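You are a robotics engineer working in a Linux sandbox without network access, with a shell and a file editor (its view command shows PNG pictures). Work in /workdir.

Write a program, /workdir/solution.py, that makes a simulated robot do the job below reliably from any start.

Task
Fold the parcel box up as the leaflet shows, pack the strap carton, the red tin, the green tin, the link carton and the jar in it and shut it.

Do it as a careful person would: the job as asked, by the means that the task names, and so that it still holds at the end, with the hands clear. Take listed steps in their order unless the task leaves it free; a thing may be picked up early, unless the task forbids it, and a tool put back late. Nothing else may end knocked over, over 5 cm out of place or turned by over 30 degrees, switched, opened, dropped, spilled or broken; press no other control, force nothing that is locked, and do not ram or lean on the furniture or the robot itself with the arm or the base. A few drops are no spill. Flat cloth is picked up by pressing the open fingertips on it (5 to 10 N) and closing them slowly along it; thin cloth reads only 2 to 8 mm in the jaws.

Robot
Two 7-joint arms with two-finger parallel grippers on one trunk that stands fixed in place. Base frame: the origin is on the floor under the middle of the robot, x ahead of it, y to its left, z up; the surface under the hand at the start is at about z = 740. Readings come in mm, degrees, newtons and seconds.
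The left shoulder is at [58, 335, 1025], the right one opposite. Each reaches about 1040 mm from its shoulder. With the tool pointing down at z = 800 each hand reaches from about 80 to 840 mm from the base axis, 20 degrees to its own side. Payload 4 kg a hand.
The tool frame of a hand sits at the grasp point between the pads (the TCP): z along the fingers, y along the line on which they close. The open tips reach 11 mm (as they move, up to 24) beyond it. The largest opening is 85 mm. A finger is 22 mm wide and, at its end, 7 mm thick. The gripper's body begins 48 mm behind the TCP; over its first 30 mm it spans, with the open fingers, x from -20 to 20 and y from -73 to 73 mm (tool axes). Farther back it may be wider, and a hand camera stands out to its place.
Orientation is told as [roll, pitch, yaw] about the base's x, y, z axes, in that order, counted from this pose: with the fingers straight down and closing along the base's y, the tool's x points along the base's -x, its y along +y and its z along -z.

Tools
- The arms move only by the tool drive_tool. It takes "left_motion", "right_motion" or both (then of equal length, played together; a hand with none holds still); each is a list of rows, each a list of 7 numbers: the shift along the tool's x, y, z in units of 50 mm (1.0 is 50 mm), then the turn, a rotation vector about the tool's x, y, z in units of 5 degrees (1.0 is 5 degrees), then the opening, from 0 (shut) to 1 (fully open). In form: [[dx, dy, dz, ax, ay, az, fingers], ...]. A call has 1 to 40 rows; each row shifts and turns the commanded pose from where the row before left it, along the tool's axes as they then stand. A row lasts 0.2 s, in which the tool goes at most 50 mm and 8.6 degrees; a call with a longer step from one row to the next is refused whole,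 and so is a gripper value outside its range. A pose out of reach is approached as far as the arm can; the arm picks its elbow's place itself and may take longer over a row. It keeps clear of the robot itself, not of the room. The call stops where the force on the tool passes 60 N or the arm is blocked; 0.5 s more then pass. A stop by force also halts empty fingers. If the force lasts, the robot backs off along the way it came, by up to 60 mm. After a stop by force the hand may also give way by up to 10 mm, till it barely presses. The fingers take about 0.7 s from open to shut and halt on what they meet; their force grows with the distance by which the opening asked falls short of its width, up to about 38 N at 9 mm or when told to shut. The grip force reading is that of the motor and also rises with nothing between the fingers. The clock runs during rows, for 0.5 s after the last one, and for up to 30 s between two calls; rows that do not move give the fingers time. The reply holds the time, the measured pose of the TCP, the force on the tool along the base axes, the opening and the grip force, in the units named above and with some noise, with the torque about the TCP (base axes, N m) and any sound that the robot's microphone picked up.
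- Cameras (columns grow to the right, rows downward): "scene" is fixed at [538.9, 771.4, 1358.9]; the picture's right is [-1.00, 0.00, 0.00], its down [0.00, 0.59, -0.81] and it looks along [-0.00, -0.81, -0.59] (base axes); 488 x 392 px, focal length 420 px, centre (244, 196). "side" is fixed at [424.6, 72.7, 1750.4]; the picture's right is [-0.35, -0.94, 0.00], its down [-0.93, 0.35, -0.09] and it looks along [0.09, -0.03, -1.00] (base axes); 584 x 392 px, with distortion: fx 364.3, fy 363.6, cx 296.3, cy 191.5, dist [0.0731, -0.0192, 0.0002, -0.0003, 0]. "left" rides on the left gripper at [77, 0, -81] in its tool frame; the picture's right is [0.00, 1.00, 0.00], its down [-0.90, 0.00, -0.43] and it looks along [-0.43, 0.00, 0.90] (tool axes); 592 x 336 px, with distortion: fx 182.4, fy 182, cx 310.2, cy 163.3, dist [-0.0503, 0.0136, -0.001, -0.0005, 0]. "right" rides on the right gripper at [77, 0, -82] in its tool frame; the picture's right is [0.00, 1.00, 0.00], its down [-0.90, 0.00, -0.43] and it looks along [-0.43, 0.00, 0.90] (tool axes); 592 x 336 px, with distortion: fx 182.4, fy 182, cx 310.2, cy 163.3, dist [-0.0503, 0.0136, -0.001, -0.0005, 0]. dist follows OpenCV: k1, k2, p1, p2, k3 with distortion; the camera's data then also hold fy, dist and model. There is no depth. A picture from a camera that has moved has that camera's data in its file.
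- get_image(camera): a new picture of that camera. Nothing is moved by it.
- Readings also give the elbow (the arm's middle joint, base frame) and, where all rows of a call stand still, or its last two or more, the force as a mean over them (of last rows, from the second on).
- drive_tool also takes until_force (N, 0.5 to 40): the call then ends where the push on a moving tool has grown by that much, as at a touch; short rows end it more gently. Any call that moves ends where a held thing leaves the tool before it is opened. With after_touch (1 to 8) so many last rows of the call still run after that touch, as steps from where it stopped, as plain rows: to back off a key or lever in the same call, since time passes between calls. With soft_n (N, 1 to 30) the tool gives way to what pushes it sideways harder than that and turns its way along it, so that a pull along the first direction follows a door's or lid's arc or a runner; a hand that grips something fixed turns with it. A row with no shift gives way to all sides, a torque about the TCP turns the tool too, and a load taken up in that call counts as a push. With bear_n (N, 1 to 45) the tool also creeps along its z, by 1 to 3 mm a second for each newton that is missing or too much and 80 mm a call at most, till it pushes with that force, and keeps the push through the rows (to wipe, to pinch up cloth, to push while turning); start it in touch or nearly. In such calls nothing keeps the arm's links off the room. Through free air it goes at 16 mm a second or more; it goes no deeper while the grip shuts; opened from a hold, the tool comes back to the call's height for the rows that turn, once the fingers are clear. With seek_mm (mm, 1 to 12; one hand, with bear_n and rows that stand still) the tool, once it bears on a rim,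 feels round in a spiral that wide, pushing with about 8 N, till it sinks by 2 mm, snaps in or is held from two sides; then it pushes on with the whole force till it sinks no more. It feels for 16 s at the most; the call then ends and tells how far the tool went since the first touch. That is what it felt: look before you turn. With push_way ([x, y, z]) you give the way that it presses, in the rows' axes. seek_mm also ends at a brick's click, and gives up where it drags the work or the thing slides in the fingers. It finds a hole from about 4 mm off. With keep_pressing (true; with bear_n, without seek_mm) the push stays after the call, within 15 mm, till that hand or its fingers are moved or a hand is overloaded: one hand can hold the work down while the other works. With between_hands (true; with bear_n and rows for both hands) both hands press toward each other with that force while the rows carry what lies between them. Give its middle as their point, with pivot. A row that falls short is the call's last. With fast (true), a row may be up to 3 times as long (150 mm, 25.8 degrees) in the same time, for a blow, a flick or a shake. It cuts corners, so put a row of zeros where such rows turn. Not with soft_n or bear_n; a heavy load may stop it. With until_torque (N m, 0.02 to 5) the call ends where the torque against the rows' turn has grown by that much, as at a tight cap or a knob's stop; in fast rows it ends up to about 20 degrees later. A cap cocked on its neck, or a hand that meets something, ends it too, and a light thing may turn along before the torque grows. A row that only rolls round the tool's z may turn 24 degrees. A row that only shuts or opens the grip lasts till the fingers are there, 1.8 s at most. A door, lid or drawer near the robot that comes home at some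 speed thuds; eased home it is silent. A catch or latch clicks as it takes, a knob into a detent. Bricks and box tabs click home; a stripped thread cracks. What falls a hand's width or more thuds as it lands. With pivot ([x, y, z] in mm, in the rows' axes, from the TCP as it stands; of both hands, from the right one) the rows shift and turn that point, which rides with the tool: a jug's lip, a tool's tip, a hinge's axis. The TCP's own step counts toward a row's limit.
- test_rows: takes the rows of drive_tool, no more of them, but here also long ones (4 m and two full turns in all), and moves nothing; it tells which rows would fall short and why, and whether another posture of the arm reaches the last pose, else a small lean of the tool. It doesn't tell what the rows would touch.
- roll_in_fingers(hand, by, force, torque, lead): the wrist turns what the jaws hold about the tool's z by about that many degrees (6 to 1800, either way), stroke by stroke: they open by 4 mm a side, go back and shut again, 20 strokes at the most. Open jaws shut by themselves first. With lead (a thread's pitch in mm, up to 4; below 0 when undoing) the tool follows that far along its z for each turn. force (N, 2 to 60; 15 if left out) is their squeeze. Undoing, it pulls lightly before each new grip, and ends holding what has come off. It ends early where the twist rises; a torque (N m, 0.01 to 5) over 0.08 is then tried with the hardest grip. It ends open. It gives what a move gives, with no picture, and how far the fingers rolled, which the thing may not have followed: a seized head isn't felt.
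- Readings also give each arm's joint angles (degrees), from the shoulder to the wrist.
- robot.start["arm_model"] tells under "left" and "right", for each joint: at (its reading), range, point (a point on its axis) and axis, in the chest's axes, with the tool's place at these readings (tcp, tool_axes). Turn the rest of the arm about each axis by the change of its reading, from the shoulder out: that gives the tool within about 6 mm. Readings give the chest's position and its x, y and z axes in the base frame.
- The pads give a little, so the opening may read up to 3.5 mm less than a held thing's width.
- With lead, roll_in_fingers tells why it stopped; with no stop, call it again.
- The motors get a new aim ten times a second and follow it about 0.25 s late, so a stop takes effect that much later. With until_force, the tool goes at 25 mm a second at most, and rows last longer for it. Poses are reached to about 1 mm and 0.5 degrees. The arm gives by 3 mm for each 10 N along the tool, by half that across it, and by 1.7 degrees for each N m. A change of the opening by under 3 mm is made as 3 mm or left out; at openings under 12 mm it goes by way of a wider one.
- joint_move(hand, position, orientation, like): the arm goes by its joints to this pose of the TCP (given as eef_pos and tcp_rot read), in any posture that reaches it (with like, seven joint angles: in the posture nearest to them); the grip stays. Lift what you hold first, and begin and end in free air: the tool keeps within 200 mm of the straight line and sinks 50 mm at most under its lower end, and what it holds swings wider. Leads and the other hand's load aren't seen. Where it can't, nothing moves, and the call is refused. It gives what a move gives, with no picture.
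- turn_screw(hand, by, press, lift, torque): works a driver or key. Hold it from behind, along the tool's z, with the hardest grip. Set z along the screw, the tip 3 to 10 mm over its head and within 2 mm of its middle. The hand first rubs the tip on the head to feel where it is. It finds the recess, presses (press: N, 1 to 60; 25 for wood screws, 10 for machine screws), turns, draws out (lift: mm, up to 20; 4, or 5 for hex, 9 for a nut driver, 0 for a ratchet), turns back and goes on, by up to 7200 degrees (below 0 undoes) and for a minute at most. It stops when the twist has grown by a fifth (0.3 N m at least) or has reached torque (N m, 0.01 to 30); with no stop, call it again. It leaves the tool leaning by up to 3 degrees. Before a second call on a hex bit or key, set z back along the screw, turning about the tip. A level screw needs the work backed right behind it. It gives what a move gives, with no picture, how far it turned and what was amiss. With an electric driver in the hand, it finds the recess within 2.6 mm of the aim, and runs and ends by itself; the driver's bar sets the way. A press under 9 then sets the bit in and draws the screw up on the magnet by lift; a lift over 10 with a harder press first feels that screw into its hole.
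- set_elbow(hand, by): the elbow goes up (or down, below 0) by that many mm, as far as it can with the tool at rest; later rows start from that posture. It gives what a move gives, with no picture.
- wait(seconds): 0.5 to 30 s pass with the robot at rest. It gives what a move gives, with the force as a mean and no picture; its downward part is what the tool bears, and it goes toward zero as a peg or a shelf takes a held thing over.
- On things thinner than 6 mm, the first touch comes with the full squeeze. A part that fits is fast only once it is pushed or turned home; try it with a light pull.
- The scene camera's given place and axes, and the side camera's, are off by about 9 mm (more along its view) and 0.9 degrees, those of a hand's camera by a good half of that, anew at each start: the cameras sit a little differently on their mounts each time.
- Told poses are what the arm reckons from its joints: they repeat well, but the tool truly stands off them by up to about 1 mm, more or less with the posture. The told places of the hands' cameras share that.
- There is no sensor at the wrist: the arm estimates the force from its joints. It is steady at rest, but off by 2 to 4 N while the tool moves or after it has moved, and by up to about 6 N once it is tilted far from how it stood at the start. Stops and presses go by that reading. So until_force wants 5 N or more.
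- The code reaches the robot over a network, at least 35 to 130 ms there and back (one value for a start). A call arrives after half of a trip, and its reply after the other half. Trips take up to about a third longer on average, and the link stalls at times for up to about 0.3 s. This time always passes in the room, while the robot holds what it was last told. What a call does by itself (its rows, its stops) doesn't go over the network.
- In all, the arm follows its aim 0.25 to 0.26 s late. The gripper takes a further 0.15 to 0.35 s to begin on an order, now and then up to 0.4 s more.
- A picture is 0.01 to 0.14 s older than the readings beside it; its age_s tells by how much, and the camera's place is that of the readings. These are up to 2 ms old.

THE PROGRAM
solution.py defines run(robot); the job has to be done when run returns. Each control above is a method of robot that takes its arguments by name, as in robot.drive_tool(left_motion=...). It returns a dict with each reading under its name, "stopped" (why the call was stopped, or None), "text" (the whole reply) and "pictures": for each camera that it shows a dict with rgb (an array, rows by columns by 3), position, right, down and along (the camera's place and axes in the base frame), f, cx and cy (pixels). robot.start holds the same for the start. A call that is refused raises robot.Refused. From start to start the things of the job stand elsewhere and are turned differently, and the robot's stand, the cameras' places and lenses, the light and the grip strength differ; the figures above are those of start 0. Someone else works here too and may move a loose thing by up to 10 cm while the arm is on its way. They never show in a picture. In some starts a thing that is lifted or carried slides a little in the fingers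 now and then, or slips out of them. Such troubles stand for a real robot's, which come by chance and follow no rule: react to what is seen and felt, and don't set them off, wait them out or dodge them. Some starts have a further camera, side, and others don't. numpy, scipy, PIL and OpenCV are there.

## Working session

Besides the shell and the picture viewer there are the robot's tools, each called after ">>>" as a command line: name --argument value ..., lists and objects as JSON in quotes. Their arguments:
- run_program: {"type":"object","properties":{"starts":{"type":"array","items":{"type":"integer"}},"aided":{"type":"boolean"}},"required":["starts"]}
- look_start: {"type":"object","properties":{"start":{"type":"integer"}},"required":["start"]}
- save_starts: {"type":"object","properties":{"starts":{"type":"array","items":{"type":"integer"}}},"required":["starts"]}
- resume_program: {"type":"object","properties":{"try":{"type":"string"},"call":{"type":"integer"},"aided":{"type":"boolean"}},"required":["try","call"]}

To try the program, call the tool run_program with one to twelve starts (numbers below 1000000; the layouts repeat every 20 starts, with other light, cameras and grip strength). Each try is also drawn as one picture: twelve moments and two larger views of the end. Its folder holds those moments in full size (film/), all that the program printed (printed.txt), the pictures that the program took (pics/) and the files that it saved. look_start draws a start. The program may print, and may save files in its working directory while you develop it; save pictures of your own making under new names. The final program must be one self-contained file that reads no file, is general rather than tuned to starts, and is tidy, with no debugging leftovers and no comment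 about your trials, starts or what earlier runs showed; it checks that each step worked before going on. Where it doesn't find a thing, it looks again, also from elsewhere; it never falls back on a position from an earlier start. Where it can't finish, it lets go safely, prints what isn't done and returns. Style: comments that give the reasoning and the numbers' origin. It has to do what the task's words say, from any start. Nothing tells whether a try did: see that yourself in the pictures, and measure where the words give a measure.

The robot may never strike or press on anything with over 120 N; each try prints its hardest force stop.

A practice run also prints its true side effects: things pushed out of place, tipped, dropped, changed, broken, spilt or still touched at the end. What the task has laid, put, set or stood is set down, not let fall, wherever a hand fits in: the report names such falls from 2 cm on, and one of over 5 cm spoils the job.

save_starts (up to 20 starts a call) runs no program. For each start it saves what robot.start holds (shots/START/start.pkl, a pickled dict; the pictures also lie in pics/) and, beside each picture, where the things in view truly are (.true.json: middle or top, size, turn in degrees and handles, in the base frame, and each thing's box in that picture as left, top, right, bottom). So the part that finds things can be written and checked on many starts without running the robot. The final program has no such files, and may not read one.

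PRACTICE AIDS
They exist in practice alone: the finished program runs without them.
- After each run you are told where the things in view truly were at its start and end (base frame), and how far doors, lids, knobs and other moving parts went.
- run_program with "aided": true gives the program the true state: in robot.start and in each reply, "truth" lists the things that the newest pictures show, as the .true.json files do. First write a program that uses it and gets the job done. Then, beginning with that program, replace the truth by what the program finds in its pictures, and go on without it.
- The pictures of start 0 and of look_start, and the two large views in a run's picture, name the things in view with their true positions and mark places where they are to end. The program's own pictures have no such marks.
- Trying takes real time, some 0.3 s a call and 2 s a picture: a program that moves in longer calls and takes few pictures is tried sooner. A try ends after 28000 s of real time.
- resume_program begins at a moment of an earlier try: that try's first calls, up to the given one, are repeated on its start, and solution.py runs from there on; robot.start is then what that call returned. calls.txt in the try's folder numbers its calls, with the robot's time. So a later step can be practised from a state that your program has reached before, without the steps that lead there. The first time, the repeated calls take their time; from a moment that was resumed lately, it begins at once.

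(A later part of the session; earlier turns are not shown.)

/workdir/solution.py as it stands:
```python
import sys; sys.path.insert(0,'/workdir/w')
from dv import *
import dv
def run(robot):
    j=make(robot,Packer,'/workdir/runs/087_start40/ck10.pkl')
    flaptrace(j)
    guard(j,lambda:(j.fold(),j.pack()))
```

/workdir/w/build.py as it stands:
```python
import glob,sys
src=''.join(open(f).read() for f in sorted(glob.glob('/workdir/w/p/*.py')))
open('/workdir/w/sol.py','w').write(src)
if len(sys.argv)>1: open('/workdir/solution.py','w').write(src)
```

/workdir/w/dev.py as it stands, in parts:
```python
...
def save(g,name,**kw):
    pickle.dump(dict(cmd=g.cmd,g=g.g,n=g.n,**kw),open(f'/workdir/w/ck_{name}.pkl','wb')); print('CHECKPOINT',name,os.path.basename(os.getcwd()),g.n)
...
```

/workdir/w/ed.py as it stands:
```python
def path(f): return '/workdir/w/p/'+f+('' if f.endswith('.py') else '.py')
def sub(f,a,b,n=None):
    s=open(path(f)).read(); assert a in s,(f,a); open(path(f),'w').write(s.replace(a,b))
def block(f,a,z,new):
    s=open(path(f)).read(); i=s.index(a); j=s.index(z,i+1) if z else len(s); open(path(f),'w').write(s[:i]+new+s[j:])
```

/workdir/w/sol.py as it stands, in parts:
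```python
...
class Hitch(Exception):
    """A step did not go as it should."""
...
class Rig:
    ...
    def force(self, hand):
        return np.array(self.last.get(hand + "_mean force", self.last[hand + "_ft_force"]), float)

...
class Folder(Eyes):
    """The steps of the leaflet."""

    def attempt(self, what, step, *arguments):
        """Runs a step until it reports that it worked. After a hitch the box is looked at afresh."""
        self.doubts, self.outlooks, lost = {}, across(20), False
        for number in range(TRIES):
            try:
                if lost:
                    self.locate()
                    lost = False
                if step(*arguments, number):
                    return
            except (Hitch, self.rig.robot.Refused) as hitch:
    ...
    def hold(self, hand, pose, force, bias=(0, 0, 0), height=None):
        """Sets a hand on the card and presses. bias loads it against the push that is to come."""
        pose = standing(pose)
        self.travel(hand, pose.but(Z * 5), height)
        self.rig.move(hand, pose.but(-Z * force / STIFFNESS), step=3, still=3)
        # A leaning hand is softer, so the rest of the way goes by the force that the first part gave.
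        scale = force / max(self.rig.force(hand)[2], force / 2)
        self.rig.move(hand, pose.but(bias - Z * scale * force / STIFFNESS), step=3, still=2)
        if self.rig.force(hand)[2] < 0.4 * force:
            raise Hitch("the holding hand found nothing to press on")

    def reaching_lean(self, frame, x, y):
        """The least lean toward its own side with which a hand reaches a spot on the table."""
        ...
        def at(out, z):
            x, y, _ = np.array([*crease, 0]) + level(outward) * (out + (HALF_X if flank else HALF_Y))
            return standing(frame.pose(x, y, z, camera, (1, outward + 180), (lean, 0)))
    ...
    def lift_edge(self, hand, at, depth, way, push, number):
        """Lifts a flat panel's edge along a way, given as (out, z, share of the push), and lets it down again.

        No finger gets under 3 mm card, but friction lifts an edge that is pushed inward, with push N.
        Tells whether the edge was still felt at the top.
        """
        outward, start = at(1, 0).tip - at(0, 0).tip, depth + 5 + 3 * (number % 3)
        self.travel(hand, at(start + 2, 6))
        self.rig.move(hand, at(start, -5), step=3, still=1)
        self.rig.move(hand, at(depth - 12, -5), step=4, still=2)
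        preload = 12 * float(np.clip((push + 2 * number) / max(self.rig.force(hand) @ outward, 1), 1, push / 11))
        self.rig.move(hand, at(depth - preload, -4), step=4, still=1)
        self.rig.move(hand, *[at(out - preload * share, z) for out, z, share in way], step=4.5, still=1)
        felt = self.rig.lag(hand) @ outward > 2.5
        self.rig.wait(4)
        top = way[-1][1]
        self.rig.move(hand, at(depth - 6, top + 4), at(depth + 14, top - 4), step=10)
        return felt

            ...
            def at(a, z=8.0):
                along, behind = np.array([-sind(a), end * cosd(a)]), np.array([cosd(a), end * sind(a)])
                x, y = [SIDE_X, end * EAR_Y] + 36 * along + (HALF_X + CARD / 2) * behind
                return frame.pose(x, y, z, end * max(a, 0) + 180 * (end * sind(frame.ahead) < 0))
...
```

```bash
cd /workdir/w; cat p/f_pack.py
```

```text
# ---------------------------------------------------------------------------------------------
# Packing and shutting.
# ---------------------------------------------------------------------------------------------
SQUEEZE = 12.0                           # asked that much narrower than a thing, the grip is at its hardest
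CARRY = 58.0                             # a carried thing's foot: 13 mm over the walls, in case it slides
HOVER = 75.0                             # the fingertips' height for a close look


def hull(pose):
    """Points on the lowest faces of the fingers, of the gripper's body and of the camera."""
    tips = tip_length(pose.gap)
    points = [(x, s * (pose.gap / 2 + out), tips) for x in (-11, 11) for s in SIDES for out in (0, 14)]
    points += [(x, y, -48) for x in (-20, 20) for y in np.linspace(-73, 73, 7)]
    points += [(x, y, -70) for x in (-35, 50, 75, 100) for y in (-30, 0, 30)]
    return pose.tcp + np.array(points) @ pose.axes.T


def headroom(pose, obstacles):
    """How close a hand passes to any of some points on its way straight down to a pose."""
    apart = hull(pose)[:, None] - obstacles
    apart[..., 2] = np.maximum(apart[..., 2], 0)
    return np.linalg.norm(apart, axis=-1).min()


def sight(pose, point, obstacles):
    """How close the hand camera's line of sight to a point passes to any of some points above that one."""
    ray = pose.tcp + pose.axes @ [CAMERA_OUT, 0, tip_length(0) - CAMERA_UP] - point
    apart = obstacles[obstacles[:, 2] > point[2] + 10] - point
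    return np.linalg.norm(apart - np.outer(np.clip(apart @ ray / (ray @ ray), 0, 1), ray), axis=1).min()


class Packer(Folder):
    """Packs the things and shuts the lid."""

    def __init__(self, rig):
        super().__init__(rig)
        self.views, self.packed, self.overviews = [], {}, 0

    def overview(self):
        """Pictures of the table all round the box; each time they are taken from somewhat other places."""
        self.views, self.overviews = [], self.overviews + 1
        aside = self.overviews % 3 - 1
        for hand in HANDS:
            self.withdraw(OTHER[hand])
            # From this height the fingertips clear the standing leaflets, which are 265 mm high.
            self.views += [self.look(hand, (x, SIGN[hand] * (y - 50 * abs(aside))),
                                     SIGN[hand] * (camera + 40 * aside), 400)
                           for x, y, camera in ((300, 260, 0), (620, 300, -45), (700, 220, 45))]
        self.room = Room(self.views, self.box)

    def look_in(self, hand):
        """A picture from over the box, which also brings the box's place up to date."""
        self.withdraw(OTHER[hand])
        view = self.look(hand, self.box.world((0, -20, 0)), 0, self.ceiling + CAMERA_UP)
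        box, share = self.read([view])
        if share > 0.9:
            self.box = box
        else:
            self.locate()
        return view

    def in_box(self, thing, hand):
        """Where a thing stands on the box's floor: its foot and yaw, or None."""
        view = self.look_in(hand)
        misfit, foot, yaw = thing.spot(view, self.box.world((0, 0, CARD)), 110, alone=False)
        inside = np.all(np.abs(self.box.local(foot)[:2]) < [SIDE_X - 10, BASE_Y - 10])
        return (foot, yaw) if misfit < 1 and inside else None

    def find(self, thing, afresh):
        """Where a thing stands on the table, as well as the overview tells."""
        for again in range(TRIES):
            if again or afresh or not self.views:
                self.overview()
            misfit, foot, yaw = min((thing.spot(view, np.array([*view.eye[:2], self.table]), 340)
                                     for view in self.views), key=lambda found: found[0])
            if misfit < 0.75:                        # stricter than the close look: there is more to mistake
                return foot, yaw
        raise Hitch("it was not found")

    def berth(self, thing):
        return self.box.world((*thing.place, CARD)), self.box.yaw + thing.turn

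    def plan(self, thing, foot, yaw, hands=HANDS):
        """The hand, the camera's heading at the thing and in the box, and the pitch that keeps both in reach."""
        obstacles = np.concatenate([self.box.carry(RIM_PANEL, RIM_PLACE),
                                    *[other.solid(*found) for other, found in self.packed.items()]])

        def cost(hand, foot, camera, pitch, margin):
            pose = thing.grip(foot, camera, pitch, margin)
            spans = [self.rig.span(hand, pose.but(Z * z)) for z in (0, HOVER)]
            roll = abs(wrap(camera - heading(pose.wrist - self.rig.shoulder[hand])))
            return (20 * max(0, NEAREST - min(spans), max(spans) - FARTHEST) + 0.03 * roll + max(0, roll - 140)
                    + 5 * max(0, margin - headroom(pose, obstacles)))
        berth, turn = self.berth(thing)
        options = []
        for hand in hands:
            for pitch in (0, -7, 7, -14, 14):
                put = min((cost(hand, berth, camera, pitch, 5), camera) for camera in (turn, turn + 180))
                for camera in range(0, 360, 15) if thing.round else (yaw, yaw + 180):
                    fingers = foot + np.outer(SIDES, level(camera + 90)) * (thing.width / 2 + 22)
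                    above = thing.grip(foot, camera, pitch, 12).but(z=self.table + HOVER)
                    crowding = (3 * max(0, 14 - self.room.clearance(fingers).min())
                                + 3 * max(0, 15 - self.room.clearance(hull(above), tall=True).min())
                                + 3 * max(0, 30 - sight(above, foot + Z * thing.height, obstacles)))
                    options.append((put[0] + cost(hand, foot, camera, pitch, 12) + crowding + 2 * abs(pitch)
                                    + 30 * (SIGN[hand] * foot[1] < 0), hand, camera, put[1] - turn, pitch))
        return min(options)[1:]

    def pick(self, thing, foot, yaw):
        """Grips a thing after a close look. Gives the hand, and the flip and pitch that it will have in the box."""
        for _ in range(TRIES):
            hand, camera, flip, pitch = self.plan(thing, foot, yaw)
            self.withdraw(OTHER[hand])
            self.lift(hand)
            self.travel(hand, thing.grip(foot, camera, pitch, 12).but(z=self.table + HOVER))
            self.rig.wait(0.5)
            view, expected = self.picture(hand), (foot, yaw)
            misfit, foot, yaw = thing.spot(view, foot, 130, alone=foot[2] == self.table)
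            if misfit > 1:
                raise Hitch("it is no longer where it was")
            foot, yaw = thing.measure(view, foot, yaw)
            turn = 0 if thing.round else wrap(2 * (yaw - expected[1])) / 2
            if np.linalg.norm(foot - expected[0]) < 12 and abs(turn) < 12:
                break
        grip = thing.grip(foot, camera + turn, pitch, 12 if foot[2] == self.table else 5)
        self.rig.move(hand, grip.but(z=foot[2] + thing.height + 30))
        self.descend(hand, grip, 8)
        grip = thing.grip(foot, camera + turn, pitch, 0)
        self.rig.move(hand, grip.opened(thing.width - SQUEEZE), still=6)
        if not self.holds(hand, thing):
            raise Hitch("the fingers missed it")
        return hand, flip, pitch

    def holds(self, hand, thing):
        """The pads give, so the gap may read up to 3.5 mm too narrow."""
        return -5 < self.rig.gap(hand) - thing.width < 3

    def carry(self, hand, thing, goal):
        """Takes a held thing low and round the open lid to above a pose."""
        height = self.table + CARRY + thing.height - BITE

        def detour(pose):
            x, y, _ = self.box.local(pose.tip)
            wide = np.copysign(max(abs(x), WING_X + 75), x)
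            corners = [(x, y, 0), (wide, y, 0), (wide, 0, 0)] if y > 40 and abs(x) + y > 190 else [(x, y, 0)]
            return [Pose([*self.box.world(corner)[:2], height], pose.camera, pose.lean, pose.gap) for corner in corners]
        if self.rig.aim[hand].tip[2] < height + 10:
            out = detour(self.rig.aim[hand])
            self.rig.move(hand, out[0], step=15, laden=True)
            self.rig.move(hand, *out, step=25, laden=True)
        back = detour(goal)[::-1]
        self.rig.fly(hand, back[0], self.rig.aim[hand].tip[2], step=25, laden=True)
        self.rig.move(hand, *back, step=25, still=3, laden=True)
        if not self.holds(hand, thing):
            raise Hitch("it slipped out")

    def set_down(self, hand, thing, goal):
        """Lowers a held thing till it stands, and lets go."""
        self.rig.move(hand, goal.but(z=self.rig.aim[hand].tip[2]), laden=True)
        self.rig.move(hand, goal.but(-6 * Z), step=5, until_force=7, laden=True)
        here = self.rig.pose(hand)
        # One that slid in the fingers stands early too, but by less than any thing is high.
        if here.tip[2] > goal.tip[2] + 15:
            raise Hitch("it came down on something")
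        self.rig.move(hand, here.opened(thing.width + 10), still=5)
        self.rig.move(hand, here.opened(thing.width + 10).but(z=self.table + HOVER), step=15)

    def bring(self, thing, hand, flip, pitch):
        """Sets a held thing in its place. If that fails with it still in the fingers, it is put back."""
        source = self.rig.aim[hand]

        def goal():
            foot, turn = self.berth(thing)
            return thing.grip(foot, turn + flip, pitch, 0).opened(source.gap)
        try:
            self.carry(hand, thing, goal())
            # A picture from this close can't place the box, but it shows whether it is still there.
            box, share = self.read([self.picture(hand)])
            if share < 0.8 or np.linalg.norm(box.origin - self.box.origin) + 2 * abs(box.yaw - self.box.yaw) > 6:
                self.look_in(hand)
                self.withdraw(OTHER[hand])
                self.carry(hand, thing, goal())
            self.set_down(hand, thing, goal())
        except Hitch:
            if self.holds(hand, thing):
                self.carry(hand, thing, source)
                self.set_down(hand, thing, source)
            raise

    def stow(self, thing, number):
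        """Finds a thing, takes it to its place and looks whether it is there."""
        # After a hitch it may have slipped into the box.
        found = number and self.in_box(thing, self.nearer_hand())
        if not found or np.linalg.norm(found[0] - self.berth(thing)[0]) > 9:
            hand, flip, pitch = self.pick(thing, *found or self.find(thing, number))
            self.bring(thing, hand, flip, pitch)
            found = self.in_box(thing, hand)
        if found:
            self.packed[thing] = found
        return bool(found)

    def tilt_lid(self, frame):
        """Sets the crease between the back wall and the lid, which then rests at about 35 degrees."""
        lean = self.reaching_lean(frame, -15, 235)
        self.begin(frame, frame.pose(-15, 200, self.ceiling, 90, (lean, 0)))
        self.hold_corner(frame)
        self.swing_lid(frame, -15, lean, 64)
        self.locate()

    def tuck_flap(self, frame):
        """One finger pushes the lid down while the other bends the flap in, till it is behind the front wall."""
        def span(front, back, z):
            return frame.pose(0, (front + back) / 2, z, 0, gap=back - front)

        def behind(back, lid, out):
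            y, z = self.on_lid(back, lid, out)
            return span(y - STROKE, y, z + 3)
        back, lid = self.box.angles["back"], self.box.angles["lid"]
        first = behind(back - 14, lid - 6, 112).but(z=behind(back, lid, 108).tip[2])
        self.begin(frame, first.but(z=self.table + self.ceiling))
        self.hold_corner(frame)
        self.rig.move(frame.hand, first, step=15)
        # The finger slides toward the crease as the lid comes down, so that the other passes the flap.
        way = [behind(b, max(a, lid + 3), out) for b, a, out in (
            (back + 10, 38, 112), (80, 38, 110), (90, 40, 100), (90, 50, 88), (90, 60, 76), (90, 68, 66))]
        self.rig.move(frame.hand, *way, step=8)
        # The flap then points straight down, inside the front wall, and is let go as it enters.
        self.rig.move(frame.hand, span(-69, 6, 72), step=3, still=2)
        for deepest in (-49, -44):
            for front, z in ((-59, 72), (deepest, 72), (deepest, 66), (deepest, 60)):
                self.rig.move(frame.hand, span(front, 6, z), step=3, still=2)
            if self.rig.lag(frame.hand)[2] < 4:      # entering, it holds the hand up by 2.5 mm; on the wall, by 6
                break
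        for front, z in ((-57, 55), (-69, 53)):
            self.rig.move(frame.hand, span(front, 6, z), step=3, still=2)
        # Only friction holds the lid, and not before its crease has set, so it is kept down till then.
        self.rig.move(frame.hand, span(-75, 6, 53), span(-75, 6, 42), step=3, until_force=15)
        self.rig.wait(SETTLE)
        self.rig.move(frame.hand, span(-75, 6, 60), span(-75, 6, 160), step=8)
        self.box.angles.update(back=88, lid=90)
        self.doubts["flap"] = (30, 120)
        self.locate()

    def press_lid(self, frame):
        """Presses the lid's edge home, a little past level."""
        self.withdraw(frame.other)
        self.travel(frame.hand, frame.pose(0, -45, 90, 0), 110)
        self.rig.move(frame.hand, frame.pose(0, -45, 43, 0), step=3, until_force=20)
        self.rig.wait(SETTLE)
        self.rig.move(frame.hand, frame.pose(0, -45, 70, 0), step=4)
        self.box.angles.update(back=88, lid=92)
        self.locate()

    def ajar(self):
        """The lid's angle to the level. Under 15 degrees the flap's edge is below the front wall's top."""
        return 180 - self.box.angles["back"] - self.box.angles["lid"]

    def shut(self, number):
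        self.doubts.update(back=(24, 96), lid=(-9, 99))
        self.outlooks = across(20) + [(250, 0, 0)]   # only a slanting view shows a lid that is ajar
        if self.box.angles["lid"] < 25:
            self.tilt_lid(Frame.of(self.box, self.nearer_hand()))
        if self.ajar() > 15:
            self.tuck_flap(Frame.of(self.box, self.nearer_hand()))
        if self.ajar() <= 15:
            self.press_lid(Frame.of(self.box, self.nearer_hand()))
        return self.ajar() < 6

    def place_for_packing(self, number):
        """The raised lid mustn't come to hang over a thing, or close beside it."""
        return self.slide(540, [(x, y, 0) for x in (-120, -60, 0, 60, 120) for y in (90, 130)],
                          [(x, y, 0) for x in (-100, 100) for y in (-60, 90)]) or number

    def pack(self):
        if self.box.origin[0] > 600:                 # the front wall is on the far side, at the end of the reach
            self.attempt("sliding the box", self.place_for_packing)
        for thing in THINGS:
            self.attempt("packing the " + thing.name, self.stow, thing)
        self.attempt("shutting the lid", self.shut)


def run(robot):
    job = Packer(Rig(robot))
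    stages = {"finding the blank": job.survey, "folding the box": job.fold, "packing and shutting it": job.pack}
    try:
        for stage in list(stages):
            stages[stage]()
            del stages[stage]
    except (Hitch, robot.Refused) as hitch:
        print(f"Gave up, since {hitch}. Not done: {', '.join(stages)}.")
    for hand in HANDS:
        try:
            job.withdraw(hand)
        except (Hitch, robot.Refused) as hitch:
            print(f"The {hand} hand could not be taken clear: {hitch}")
```

```bash
cd /workdir/w; python3 - <<'E'
from ed import *
sub('e_fold','''        if self.rig.force(hand)[2] < 0.4 * force:
            raise Hitch("the holding hand found nothing to press on")
''','''        if self.rig.force(hand)[2] < 0.4 * force:
            raise Hitch("the holding hand found nothing to press on")
        self.drawn = float(np.linalg.norm(bias))     # till that push comes, the card has gone along
''')
sub('e_fold','''at(0, 0).tip, depth + 5 + 3 * (number % 3)''','''at(0, 0).tip, depth + self.drawn + 6 + 3 * (number % 3)''')
sub('e_fold','''    """The steps of the leaflet."""

''','''    """The steps of the leaflet."""

    drawn = 0.0

''')
E
python3 build.py x; cd /workdir; python3 -m pyflakes solution.py 2>&1 | head; wc solution.py; ls runs | tail -5
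```

```text
python3.13: No module named pyflakes
 1589 10458 83318 solution.py
090_start47
091_start47
092_start47
093_start47
094_start40
```

>>> run_program --starts '[48,49,50,51]'

```text
start 48: the program ran to its end; ended at 1274 s after 526 calls; force stops 0; side effects: none; picture: runs/095_start48/film.png
truly, at the start (base frame, mm): parcel box middle [423.0, -93.0, 741.0], turned -55.0 degrees; strap carton middle [392.0, 163.0, 749.0], turned 155.0 degrees; parcel box inside top [424.0, -92.0, 743.0], turned -55.0 degrees; red tin middle [272.0, 211.0, 752.0], turned -159.0 degrees; green tin middle [402.0, -343.0, 752.0], turned -135.0 degrees; link carton middle [627.0, -255.0, 749.0], turned -65.0 degrees; jar middle [266.0, -309.0, 754.0], turned 168.0 degrees; parcel box left side middle [349.0, 12.0, 741.0], turned to 0.0 degrees (shut 90.0, open 0.0); parcel box left back ear middle [423.0, 64.0, 741.0], turned to 0.0 degrees (shut 90.0, open 0.0); parcel box left front ear middle [273.0, -41.0, 741.0], turned to -0.0 degrees (shut 90.0, open 0.0); parcel box back wall middle [497.0, -40.0, 741.0], turned to -0.0 degrees (shut 90.0, open 0.0); parcel box left lid wing middle [502.0, 107.0, 741.0], turned to 0.0 degrees (shut 90.0, open 0.0); parcel box right front ear middle [420.0, -251.0, 741.0], turned to -0.0 degrees (shut 90.0, open 0.0); parcel box front wall middle [349.0, -145.0, 741.0], turned to -0.0 degrees (shut 90.0, open 0.0); parcel box wall top middle [328.0, -159.0, 741.0], turned to -0.0 degrees (shut 90.0, open 0.0); parcel box lid middle [567.0, 9.0, 741.0], turned to -0.0 degrees (shut 90.0, open 0.0)
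truly, at the end (base frame, mm): parcel box middle [421.0, -5.0, 741.0], turned -91.0 degrees; strap carton middle [398.0, 34.0, 752.0], turned 89.0 degrees; parcel box inside top [423.0, -5.0, 743.0], turned -91.0 degrees; red tin middle [448.0, 44.0, 755.0], turned -113.0 degrees; green tin middle [444.0, -55.0, 755.0], turned -136.0 degrees; link carton middle [392.0, -57.0, 752.0], turned -1.0 degrees; jar middle [454.0, -5.0, 757.0], turned -103.0 degrees; tail strap middle [327.0, 361.0, 759.0], turned -90.0 degrees; deep steel case middle [422.0, 550.0, 768.0], turned -90.0 degrees; sanding block middle [310.0, 490.0, 751.0], turned -10.0 degrees; buckle strap middle [283.0, 363.0, 759.0], turned -90.0 degrees; strap rest middle [305.0, 360.0, 748.0], turned -90.0 degrees; dish middle [430.0, 325.0, 747.0], turned -90.0 degrees; watch leaflet middle [603.0, 530.0, 873.0], turned -90.0 degrees; dial movement middle [358.0, 700.0, 760.0], turned -160.0 degrees; watch parts board middle [330.0, 735.0, 749.0], turned -90.0 degrees
truly, parts that move: parcel box left side turns from 90 (shut) to 0 (open) degrees: 0 at the start, 0 to 146.7 on the way, 89.2 at the end; parcel box left back ear turns from 90 (shut) to 0 (open) degrees: 0 at the start, -28.2 to 145 on the way, 89.3 at the end; parcel box left front ear turns from 90 (shut) to 0 (open) degrees: -0 at the start, -28.3 to 141.6 on the way, 89.5 at the end; parcel box back wall turns from 90 (shut) to 0 (open) degrees: -0 at the start, -0.3 to 84.9 on the way, 84.9 at the end; parcel box left lid wing turns from 90 (shut) to 0 (open) degrees: 0 at the start, 0 to 161.1 on the way, 93.6 at the end; parcel box right front ear turns from 90 (shut) to 0 (open) degrees: -0 at the start, -30.8 to 140.5 on the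 way, 89.5 at the end; parcel box front wall turns from 90 (shut) to 0 (open) degrees: -0 at the start, -0 to 91 on the way, 89.3 at the end; parcel box wall top turns from 90 (shut) to 0 (open) degrees: -0 at the start, -0 to 99.1 on the way, 88.7 at the end
packing the red tin: the fingers missed it

start 49: the program ran to its end; ended at 1197 s after 497 calls; force stops 0; side effects: none; picture: runs/095_start49/film.png
truly, at the start (base frame, mm): parcel box middle [530.0, -82.0, 741.0], turned -82.0 degrees; strap carton middle [523.0, 156.0, 749.0], turned -24.0 degrees; parcel box inside top [532.0, -81.0, 743.0], turned -82.0 degrees; red tin middle [448.0, 247.0, 752.0], turned 150.0 degrees; green tin middle [567.0, -266.0, 752.0], turned 78.0 degrees; link carton middle [550.0, -365.0, 749.0], turned 2.0 degrees; jar middle [739.0, -259.0, 754.0], turned -162.0 degrees; parcel box left side middle [513.0, 45.0, 741.0], turned to 0.0 degrees (shut 90.0, open 0.0); parcel box left back ear middle [602.0, 57.0, 741.0], turned to 0.0 degrees (shut 90.0, open 0.0); parcel box left front ear middle [421.0, 33.0, 741.0], turned to -0.0 degrees (shut 90.0, open 0.0); parcel box left lid wing middle [691.0, 60.0, 741.0], turned to 0.0 degrees (shut 90.0, open 0.0); parcel box right front ear middle [455.0, -221.0, 741.0], turned to -0.0 degrees (shut 90.0, open 0.0); parcel box right side middle [547.0, -209.0, 741.0], turned to 0.0 degrees (shut 90.0, open 0.0); parcel box back wall middle [620.0, -69.0, 741.0], turned to -0.0 degrees (shut 90.0, open 0.0); parcel box front wall middle [440.0, -94.0, 741.0], turned to -0.0 degrees (shut 90.0, open 0.0); parcel box wall top middle [415.0, -97.0, 741.0], turned to -0.0 degrees (shut 90.0, open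 0.0)
truly, at the end (base frame, mm): parcel box middle [429.0, -49.0, 741.0], turned -89.0 degrees; strap carton middle [405.0, -10.0, 752.0], turned -89.0 degrees; parcel box inside top [431.0, -49.0, 743.0], turned -89.0 degrees; red tin middle [452.0, 2.0, 755.0], turned 166.0 degrees; green tin middle [453.0, -98.0, 755.0], turned 64.0 degrees; link carton middle [404.0, -100.0, 752.0], turned 1.0 degrees; jar middle [461.0, -48.0, 757.0], turned -72.0 degrees; buckle strap middle [383.0, 413.0, 759.0], turned -90.0 degrees; tail strap middle [427.0, 411.0, 759.0], turned -90.0 degrees; strap rest middle [405.0, 410.0, 748.0], turned -90.0 degrees; dish middle [530.0, 375.0, 747.0], turned -90.0 degrees; deep steel case middle [522.0, 600.0, 768.0], turned -90.0 degrees; parcel box right side middle [431.0, -155.0, 763.0], turned to 89.9 degrees (shut 90.0, open 0.0); parcel box right lid wing middle [436.0, -150.0, 765.0], turned to 92.4 degrees (shut 90.0, open 0.0); watch leaflet middle [703.0, 580.0, 873.0], turned -90.0 degrees; parcel box right front ear middle [364.0, -129.0, 763.0], turned to 89.5 degrees (shut 90.0, open 0.0)
truly, parts that move: parcel box left side turns from 90 (shut) to 0 (open) degrees: 0 at the start, 0 to 146.4 on the way, 89.8 at the end; parcel box left back ear turns from 90 (shut) to 0 (open) degrees: 0 at the start, -27.9 to 146.5 on the way, 89.3 at the end; parcel box left front ear turns from 90 (shut) to 0 (open) degrees: -0 at the start, -27.9 to 144.2 on the way, 89.5 at the end; parcel box left lid wing turns from 90 (shut) to 0 (open) degrees: 0 at the start, 0 to 156.1 on the way, 90.7 at the end; parcel box right front ear turns from 90 (shut) to 0 (open) degrees: -0 at the start, -42.6 to 139.9 on the way, 89.5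 at the end; parcel box right side turns from 90 (shut) to 0 (open) degrees: 0 at the start, 0 to 150.2 on the way, 89.9 at the end; parcel box back wall turns from 90 (shut) to 0 (open) degrees: -0 at the start, -0.2 to 87.3 on the way, 87.3 at the end; parcel box front wall turns from 90 (shut) to 0 (open) degrees: -0 at the start, -0.1 to 90.9 on the way, 89.3 at the end

start 50: the program ran to its end; ended at 1376 s after 603 calls; force stops 2, the hardest at 66 N; side effects: none; picture: runs/095_start50/film.png
truly, at the start (base frame, mm): parcel box middle [355.0, 38.0, 741.0], turned -120.0 degrees; strap carton middle [539.0, 252.0, 749.0], turned -106.0 degrees; parcel box inside top [356.0, 37.0, 743.0], turned -120.0 degrees; red tin middle [262.0, 233.0, 752.0], turned 27.0 degrees; green tin middle [445.0, -305.0, 752.0], turned 179.0 degrees; link carton middle [365.0, -318.0, 749.0], turned 174.0 degrees; jar middle [378.0, -204.0, 754.0], turned -26.0 degrees; parcel box left back ear middle [496.0, 104.0, 741.0], turned to 0.0 degrees (shut 90.0, open 0.0); parcel box left side middle [419.0, 149.0, 741.0], turned to 0.0 degrees (shut 90.0, open 0.0); parcel box left lid wing middle [569.0, 51.0, 741.0], turned to 0.0 degrees (shut 90.0, open 0.0); parcel box back wall middle [433.0, -7.0, 741.0], turned to -0.0 degrees (shut 90.0, open 0.0); parcel box left front ear middle [338.0, 195.0, 741.0], turned to -0.0 degrees (shut 90.0, open 0.0); parcel box right lid wing middle [451.0, -154.0, 741.0], turned to 0.0 degrees (shut 90.0, open 0.0); parcel box lid middle [507.0, -50.0, 741.0], turned to -0.0 degrees (shut 90.0, open 0.0); parcel box lid flap middle [577.0, -90.0, 741.0], turned to 0.0 degrees (shut 90.0, open 0.0); parcel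 box front wall middle [276.0, 84.0, 741.0], turned to -0.0 degrees (shut 90.0, open 0.0)
truly, at the end (base frame, mm): parcel box middle [342.0, 19.0, 741.0], turned -56.0 degrees; strap carton middle [300.0, 39.0, 752.0], turned 124.0 degrees; parcel box inside top [343.0, 20.0, 743.0], turned -56.0 degrees; red tin middle [332.0, 72.0, 755.0], turned 93.0 degrees; green tin middle [388.0, -12.0, 755.0], turned -151.0 degrees; link carton middle [350.0, -39.0, 752.0], turned -146.0 degrees; jar middle [368.0, 37.0, 757.0], turned 68.0 degrees; tail strap middle [327.0, 511.0, 759.0], turned -90.0 degrees; dish middle [430.0, 475.0, 747.0], turned -90.0 degrees; buckle strap middle [283.0, 513.0, 759.0], turned -90.0 degrees; strap rest middle [305.0, 510.0, 748.0], turned -90.0 degrees; sanding block middle [310.0, 640.0, 751.0], turned -10.0 degrees; parcel box left lid wing middle [337.0, 139.0, 836.0], turned to 87.0 degrees (shut 90.0, open 0.0); deep steel case middle [422.0, 700.0, 768.0], turned -90.0 degrees; watch leaflet middle [604.0, 680.0, 873.0], turned -90.0 degrees; parcel box left back ear middle [352.0, 124.0, 763.0], turned to 87.3 degrees (shut 90.0, open 0.0)
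truly, parts that move: parcel box left back ear turns from 90 (shut) to 0 (open) degrees: 0 at the start, -48.6 to 142.7 on the way, 87.3 at the end; parcel box left side turns from 90 (shut) to 0 (open) degrees: 0 at the start, 0 to 151.8 on the way, 91.8 at the end; parcel box left lid wing turns from 90 (shut) to 0 (open) degrees: 0 at the start, 0 to 158 on the way, 87 at the end; parcel box back wall turns from 90 (shut) to 0 (open) degrees: -0 at the start, -0.2 to 85.9 on the way, 51.7 at the end; parcel box left front ear turns from 90 (shut) to 0 (open) degrees: -0 at the start, -48.7 to 142.6 on the way, 89.6 at the end; parcel box right lid wing turns from 90 (shut) to 0 (open) degrees: 0 at the start, 0 to 159.1 on the way, 87.6 at the end; parcel box lid turns from 90 (shut) to 0 (open) degrees: -0 at the start, -0.2 to 88.8 on the way, 52.9 at the end; parcel box lid flap turns from 90 (shut) to 0 (open) degrees: 0 at the start, -59.8 to 123.6 on the way, -4.4 at the end
shutting the lid: stopped in row 4 (left hand): the force on the tool passed its limit at 62 N (the readings are from after the stop); the commanded pose is now the measured one
shutting the lid: stopped in row 22 (left hand): the force on the tool passed its limit at 66 N (the readings are from after the stop); the commanded pose is now the measured one
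Gave up, since shutting the lid did not work. Not done: packing and shutting it.

start 51: the program ran to its end; ended at 1223 s after 503 calls; force stops 0; side effects: none; picture: runs/095_start51/film.png
truly, at the start (base frame, mm): parcel box middle [403.0, -50.0, 741.0], turned -83.0 degrees; strap carton middle [607.0, 264.0, 749.0], turned -27.0 degrees; parcel box inside top [405.0, -50.0, 743.0], turned -83.0 degrees; red tin middle [355.0, 199.0, 752.0], turned -120.0 degrees; green tin middle [524.0, -319.0, 752.0], turned 33.0 degrees; link carton middle [449.0, -342.0, 749.0], turned 2.0 degrees; jar middle [585.0, -223.0, 754.0], turned 131.0 degrees; parcel box left back ear middle [477.0, 88.0, 741.0], turned to 0.0 degrees (shut 90.0, open 0.0); parcel box left lid wing middle [566.0, 90.0, 741.0], turned to 0.0 degrees (shut 90.0, open 0.0); parcel box left side middle [387.0, 77.0, 741.0], turned to 0.0 degrees (shut 90.0, open 0.0); parcel box lid middle [578.0, -28.0, 741.0], turned to -0.0 degrees (shut 90.0, open 0.0); parcel box back wall middle [493.0, -38.0, 741.0], turned to -0.0 degrees (shut 90.0, open 0.0); dish middle [480.0, 425.0, 747.0], turned -90.0 degrees; parcel box left front ear middle [295.0, 66.0, 741.0], turned to 0.0 degrees (shut 90.0, open 0.0); parcel box lid flap middle [659.0, -18.0, 741.0], turned to 0.0 degrees (shut 90.0, open 0.0); parcel box right side middle [419.0, -177.0, 741.0], turned to 0.0 degrees (shut 90.0, open 0.0)
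truly, at the end (base frame, mm): parcel box middle [430.0, 12.0, 741.0], turned -88.0 degrees; strap carton middle [405.0, 50.0, 752.0], turned -88.0 degrees; parcel box inside top [432.0, 12.0, 743.0], turned -88.0 degrees; red tin middle [453.0, 62.0, 755.0], turned -87.0 degrees; green tin middle [457.0, -37.0, 755.0], turned 35.0 degrees; link carton middle [405.0, -41.0, 752.0], turned 3.0 degrees; jar middle [462.0, 14.0, 757.0], turned -151.0 degrees; tail strap middle [377.0, 461.0, 759.0], turned -90.0 degrees; buckle strap middle [333.0, 463.0, 759.0], turned -90.0 degrees; strap rest middle [355.0, 460.0, 748.0], turned -90.0 degrees; dish middle [480.0, 425.0, 747.0], turned -90.0 degrees; sanding block middle [360.0, 590.0, 751.0], turned -10.0 degrees; deep steel case middle [472.0, 650.0, 768.0], turned -90.0 degrees; watch leaflet middle [653.0, 630.0, 873.0], turned -90.0 degrees; parcel box left side middle [426.0, 118.0, 763.0], turned to 89.7 degrees (shut 90.0, open 0.0); parcel box left lid wing middle [432.0, 113.0, 765.0], turned to 93.2 degrees (shut 90.0, open 0.0)
truly, parts that move: parcel box left back ear turns from 90 (shut) to 0 (open) degrees: 0 at the start, -46 to 144.2 on the way, 89.3 at the end; parcel box left lid wing turns from 90 (shut) to 0 (open) degrees: 0 at the start, 0 to 160.9 on the way, 93.2 at the end; parcel box left side turns from 90 (shut) to 0 (open) degrees: 0 at the start, 0 to 151 on the way, 89.7 at the end; parcel box lid turns from 90 (shut) to 0 (open) degrees: -0 at the start, -0.1 to 95.7 on the way, 95.6 at the end; parcel box back wall turns from 90 (shut) to 0 (open) degrees: -0 at the start, -0.3 to 87.3 on the way, 87.3 at the end; parcel box left front ear turns from 90 (shut) to 0 (open) degrees: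 0 at the start, -46.1 to 140.7 on the way, 89.5 at the end; parcel box lid flap turns from 90 (shut) to 0 (open) degrees: 0 at the start, 0 to 122.5 on the way, 83.9 at the end; parcel box right side turns from 90 (shut) to 0 (open) degrees: 0 at the start, 0 to 148.3 on the way, 89.8 at the end
```

View /workdir/runs/095_start50/film.png

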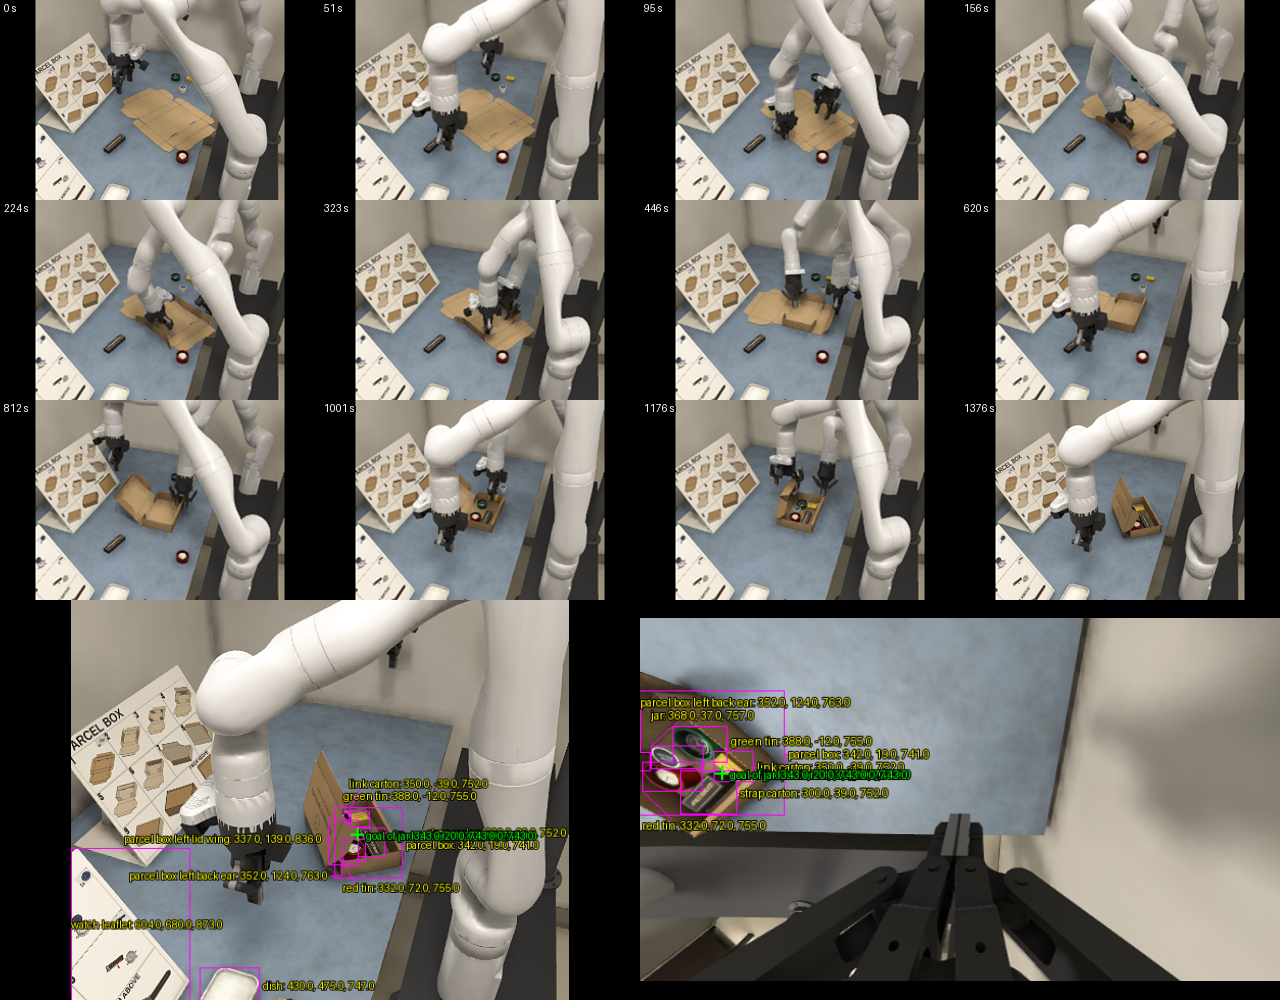

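```bash
cd /workdir/runs/095_start50; ls; ls pics | tail -50 | tr '\n' ' '; sed -n 440,610p calls.txt | cut -c1-150
```

```text
calls.txt
film
film.png
pics
printed.txt
solution.py
450_left.json 450_left.png 456_right.json 456_right.png 464_right.json 464_right.png 470_right.json 470_right.png 473_right.json 473_right.png 481_right.json 481_right.png 488_right.json 488_right.png 491_right.json 491_right.png 499_right.json 499_right.png 505_right.json 505_right.png 523_left.json 523_left.png 525_left.json 525_left.png 527_left.json 527_left.png 555_left.json 555_left.png 557_left.json 557_left.png 559_left.json 559_left.png 583_left.json 583_left.png 585_left.json 585_left.png 587_left.json 587_left.png 612_left.json 612_left.png 614_left.json 614_left.png 616_left.json 616_left.png 646_left.json 646_left.png 648_left.json 648_left.png 650_left.json 650_left.png 440 1019.5 s drive_tool
441 1021.4 s drive_tool
442 1022.7 s drive_tool
443 1023.5 s drive_tool
444 1026.4 s drive_tool
445 1027.8 s drive_tool
446 1027.8 s get_image
447 1028.6 s drive_tool
448 1031.8 s drive_tool
449 1034.0 s drive_tool
450 1035.5 s drive_tool
451 1040.0 s drive_tool
452 1040.0 s get_image
453 1043.5 s drive_tool
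454 1047.7 s drive_tool
455 1048.4 s drive_tool
456 1052.7 s drive_tool
457 1053.5 s drive_tool
458 1055.6 s drive_tool
459 1056.8 s drive_tool
460 1058.7 s drive_tool
461 1059.4 s drive_tool
462 1068.0 s drive_tool
463 1069.3 s drive_tool
464 1076.3 s wait
465 1083.1 s drive_tool
466 1084.2 s drive_tool
467 1088.2 s drive_tool
468 1090.5 s drive_tool
469 1090.5 s get_image
470 1092.9 s drive_tool
471 1092.9 s get_image
472 1095.7 s drive_tool
473 1095.7 s get_image
474 1099.8 s drive_tool
475 1100.6 s drive_tool
476 1104.9 s drive_tool
477 1105.6 s drive_tool
478 1107.8 s drive_tool
479 1108.9 s drive_tool
480 1110.5 s drive_tool
481 1116.8 s drive_tool
482 1118.1 s drive_tool
483 1119.5 s drive_tool
484 1120.8 s drive_tool
485 1122.4 s drive_tool
486 1123.9 s drive_tool
487 1125.6 s drive_tool
488 1127.9 s drive_tool
489 1129.4 s drive_tool
490 1131.0 s drive_tool
491 1132.7 s drive_tool
492 1134.2 s drive_tool
493 1136.0 s drive_tool
494 1143.0 s wait
495 1146.8 s drive_tool
496 1147.7 s drive_tool
497 1148.8 s drive_tool
498 1152.8 s drive_tool
499 1156.7 s drive_tool
500 1156.8 s get_image
501 1159.1 s drive_tool
502 1159.2 s get_image
503 1161.9 s drive_tool
504 1162.0 s get_image
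505 1166.2 s drive_tool
506 1170.6 s drive_tool
507 1172.7 s drive_tool
508 1174.1 s drive_tool
509 1175.6 s drive_tool
510 1181.5 s drive_tool
511 1182.9 s drive_tool
512 1184.2 s drive_tool
513 1185.6 s drive_tool
514 1187.1 s drive_tool
515 1189.2 s drive_tool
516 1190.8 s drive_tool
517 1192.3 s drive_tool
518 1194.1 s drive_tool
519 1201.1 s wait
520 1203.0 s drive_tool
521 1204.4 s drive_tool
522 1207.1 s drive_tool
523 1208.0 s drive_tool
524 1209.2 s drive_tool
525 1213.1 s drive_tool
526 1217.3 s drive_tool
527 1217.3 s get_image
528 1219.7 s drive_tool
529 1219.7 s get_image
530 1222.5 s drive_tool
531 1222.5 s get_image
532 1227.3 s drive_tool
533 1231.7 s drive_tool
534 1233.8 s drive_tool
535 1235.0 s drive_tool
536 1236.5 s drive_tool
537 1241.8 s drive_tool
538 1243.2 s drive_tool
539 1245.2 s drive_tool
540 1246.5 s drive_tool
541 1248.0 s drive_tool
542 1249.6 s drive_tool
543 1251.3 s drive_tool
544 1252.9 s drive_tool
545 1254.4 s drive_tool
546 1256.0 s drive_tool
547 1257.7 s drive_tool
548 1259.2 s drive_tool
549 1260.5 s drive_tool
550 1262.0 s drive_tool
551 1263.0 s drive_tool
552 1263.9 s drive_tool
553 1267.8 s drive_tool
554 1272.6 s drive_tool
555 1272.6 s get_image
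556 1275.0 s drive_tool
557 1275.0 s get_image
558 1277.8 s drive_tool
559 1277.8 s get_image
560 1282.6 s drive_tool
561 1283.4 s drive_tool
562 1287.7 s drive_tool
563 1288.5 s drive_tool
564 1290.6 s drive_tool
565 1292.1 s drive_tool
566 1293.7 s drive_tool
567 1299.2 s drive_tool
568 1300.5 s drive_tool
569 1301.9 s drive_tool
570 1303.2 s drive_tool
571 1304.8 s drive_tool
572 1306.3 s drive_tool
573 1308.0 s drive_tool
574 1309.6 s drive_tool
575 1311.1 s drive_tool
576 1312.7 s drive_tool
577 1314.4 s drive_tool
578 1316.0 s drive_tool
579 1318.4 s drive_tool
580 1325.4 s wait
581 1327.1 s drive_tool
582 1328.5 s drive_tool
583 1331.4 s drive_tool
584 1332.3 s drive_tool
585 1333.7 s drive_tool
586 1337.6 s drive_tool
587 1342.2 s drive_tool
588 1342.2 s get_image
589 1344.5 s drive_tool
590 1344.6 s get_image
591 1347.3 s drive_tool
592 1347.4 s get_image
593 1352.2 s drive_tool
594 1353.0 s drive_tool
595 1356.7 s drive_tool
596 1358.8 s drive_tool
597 1360.0 s drive_tool
598 1361.7 s drive_tool
599 1366.6 s drive_tool
600 1367.5 s drive_tool
601 1372.0 s drive_tool
602 1372.9 s drive_tool
603 1376.2 s drive_tool
```

```bash
cd /workdir/runs/095_start50/pics; python3 - <<'E'
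from PIL import Image
n=['523_left','525_left','527_left','555_left','557_left','559_left','583_left','585_left','587_left']
W=Image.new('RGB',(592*3,336*3))
for i,k in enumerate(n): W.paste(Image.open(k+'.png'),(592*(i%3),336*(i//3)))
W.save('/workdir/w/a.png')
E
ls | head -60 | tr '\n' ' '; cat /workdir/w/dev.py | head -40
```

```text
000_left.json 000_left.png 000_right.json 000_right.png 000_scene.json 000_scene.png 000_side.json 000_side.png 013_left.json 013_left.png 016_left.json 016_left.png 018_left.json 018_left.png 021_left.json 021_left.png 026_right.json 026_right.png 028_right.json 028_right.png 032_right.json 032_right.png 035_right.json 035_right.png 071_left.json 071_left.png 073_left.json 073_left.png 107_left.json 107_left.png 109_left.json 109_left.png 142_left.json 142_left.png 144_left.json 144_left.png 176_left.json 176_left.png 178_left.json 178_left.png 181_left.json 181_left.png 183_left.json 183_left.png 186_right.json 186_right.png 188_right.json 188_right.png 199_left.json 199_left.png 201_left.json 201_left.png 246_left.json 246_left.png 248_left.json 248_left.png 250_left.json 250_left.png 252_left.json 252_left.png import numpy as np, pickle, time
from scipy.spatial.transform import Rotation as Rot, Slerp
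np.set_printoptions(precision=1,suppress=True,linewidth=200)
R0=np.diag([-1.,1,-1])
def rpy2R(r): return Rot.from_euler('xyz',r,degrees=True).as_matrix()@R0
def R2rpy(R): return Rot.from_matrix(R@R0).as_euler('xyz',degrees=True)
def rot(axis,deg):
    a=np.array(axis,float); return Rot.from_rotvec(a/np.linalg.norm(a)*np.radians(deg)).as_matrix()
X,Y,Z=np.eye(3)
class Rig:
    def __init__(s,robot):
        s.r=robot; s.last=robot.start; s.cmd={}; s.g={}; s.n=0
        for h in ('left','right'):
            s.sync(h); s.g[h]=min(1,s.last[h+'_finger_gap']/85.)
    def pose(s,h): return np.array(s.last[h+'_eef_pos'],float),rpy2R(s.last[h+'_tcp_rot'])
    def sync(s,h): s.cmd[h]=s.pose(h)
    def force(s,h): return np.array(s.last.get(h+'_mean force',s.last[h+'_ft_force']))
    def rows(s,h,way,step,turn):
        p,R=s.cmd[h]; g=s.g[h]; segs=[]
        for w in way:
            q=np.array(w[0],float) if w[0] is not None else p; Q=w[1] if len(w)>1 and w[1] is not None else R; k=w[2] if len(w)>2 and w[2] is not None else g
            n=max(1,int(np.ceil(max(np.linalg.norm(q-p)/step,np.degrees(Rot.from_matrix(R.T@Q).magnitude())/turn)-1e-6)))
            segs.append((p,R,g,q,Q,k,n)); p,R,g=q,Q,k
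        return segs
    def go(s,left=None,right=None,step=40,turn=8,still=0,**kw):
        W={h:w for h,w in (('left',left),('right',right)) if w is not None}
        S={h:s.rows(h,w,step,turn) for h,w in W.items()}
        m=max(len(v) for v in S.values()); rows={h:[] for h in W}
        for i in range(m):
            n=max(v[i][6] for v in S.values() if i<len(v))
            for h,v in S.items():
                if i>=len(v): rows[h]+=[[0,0,0,0,0,0,v[-1][5]]]*n; continue
                p,R,g,q,Q,k,_=v[i]; rv=Rot.from_matrix(R.T@Q).as_rotvec()/n
                for j in range(n):
                    Rj=R@Rot.from_rotvec(rv*j).as_matrix()
                    rows[h].append([float(a) for a in (*(Rj.T@(q-p)/n/50),*(np.degrees(rv)/5),k)])
        for h,v in S.items():
            rows[h]+=[[0,0,0,0,0,0,v[-1][5]]]*still
            s.cmd[h]=(v[-1][3],v[-1][4]); s.g[h]=v[-1][5]
        N=len(next(iter(rows.values())))
```

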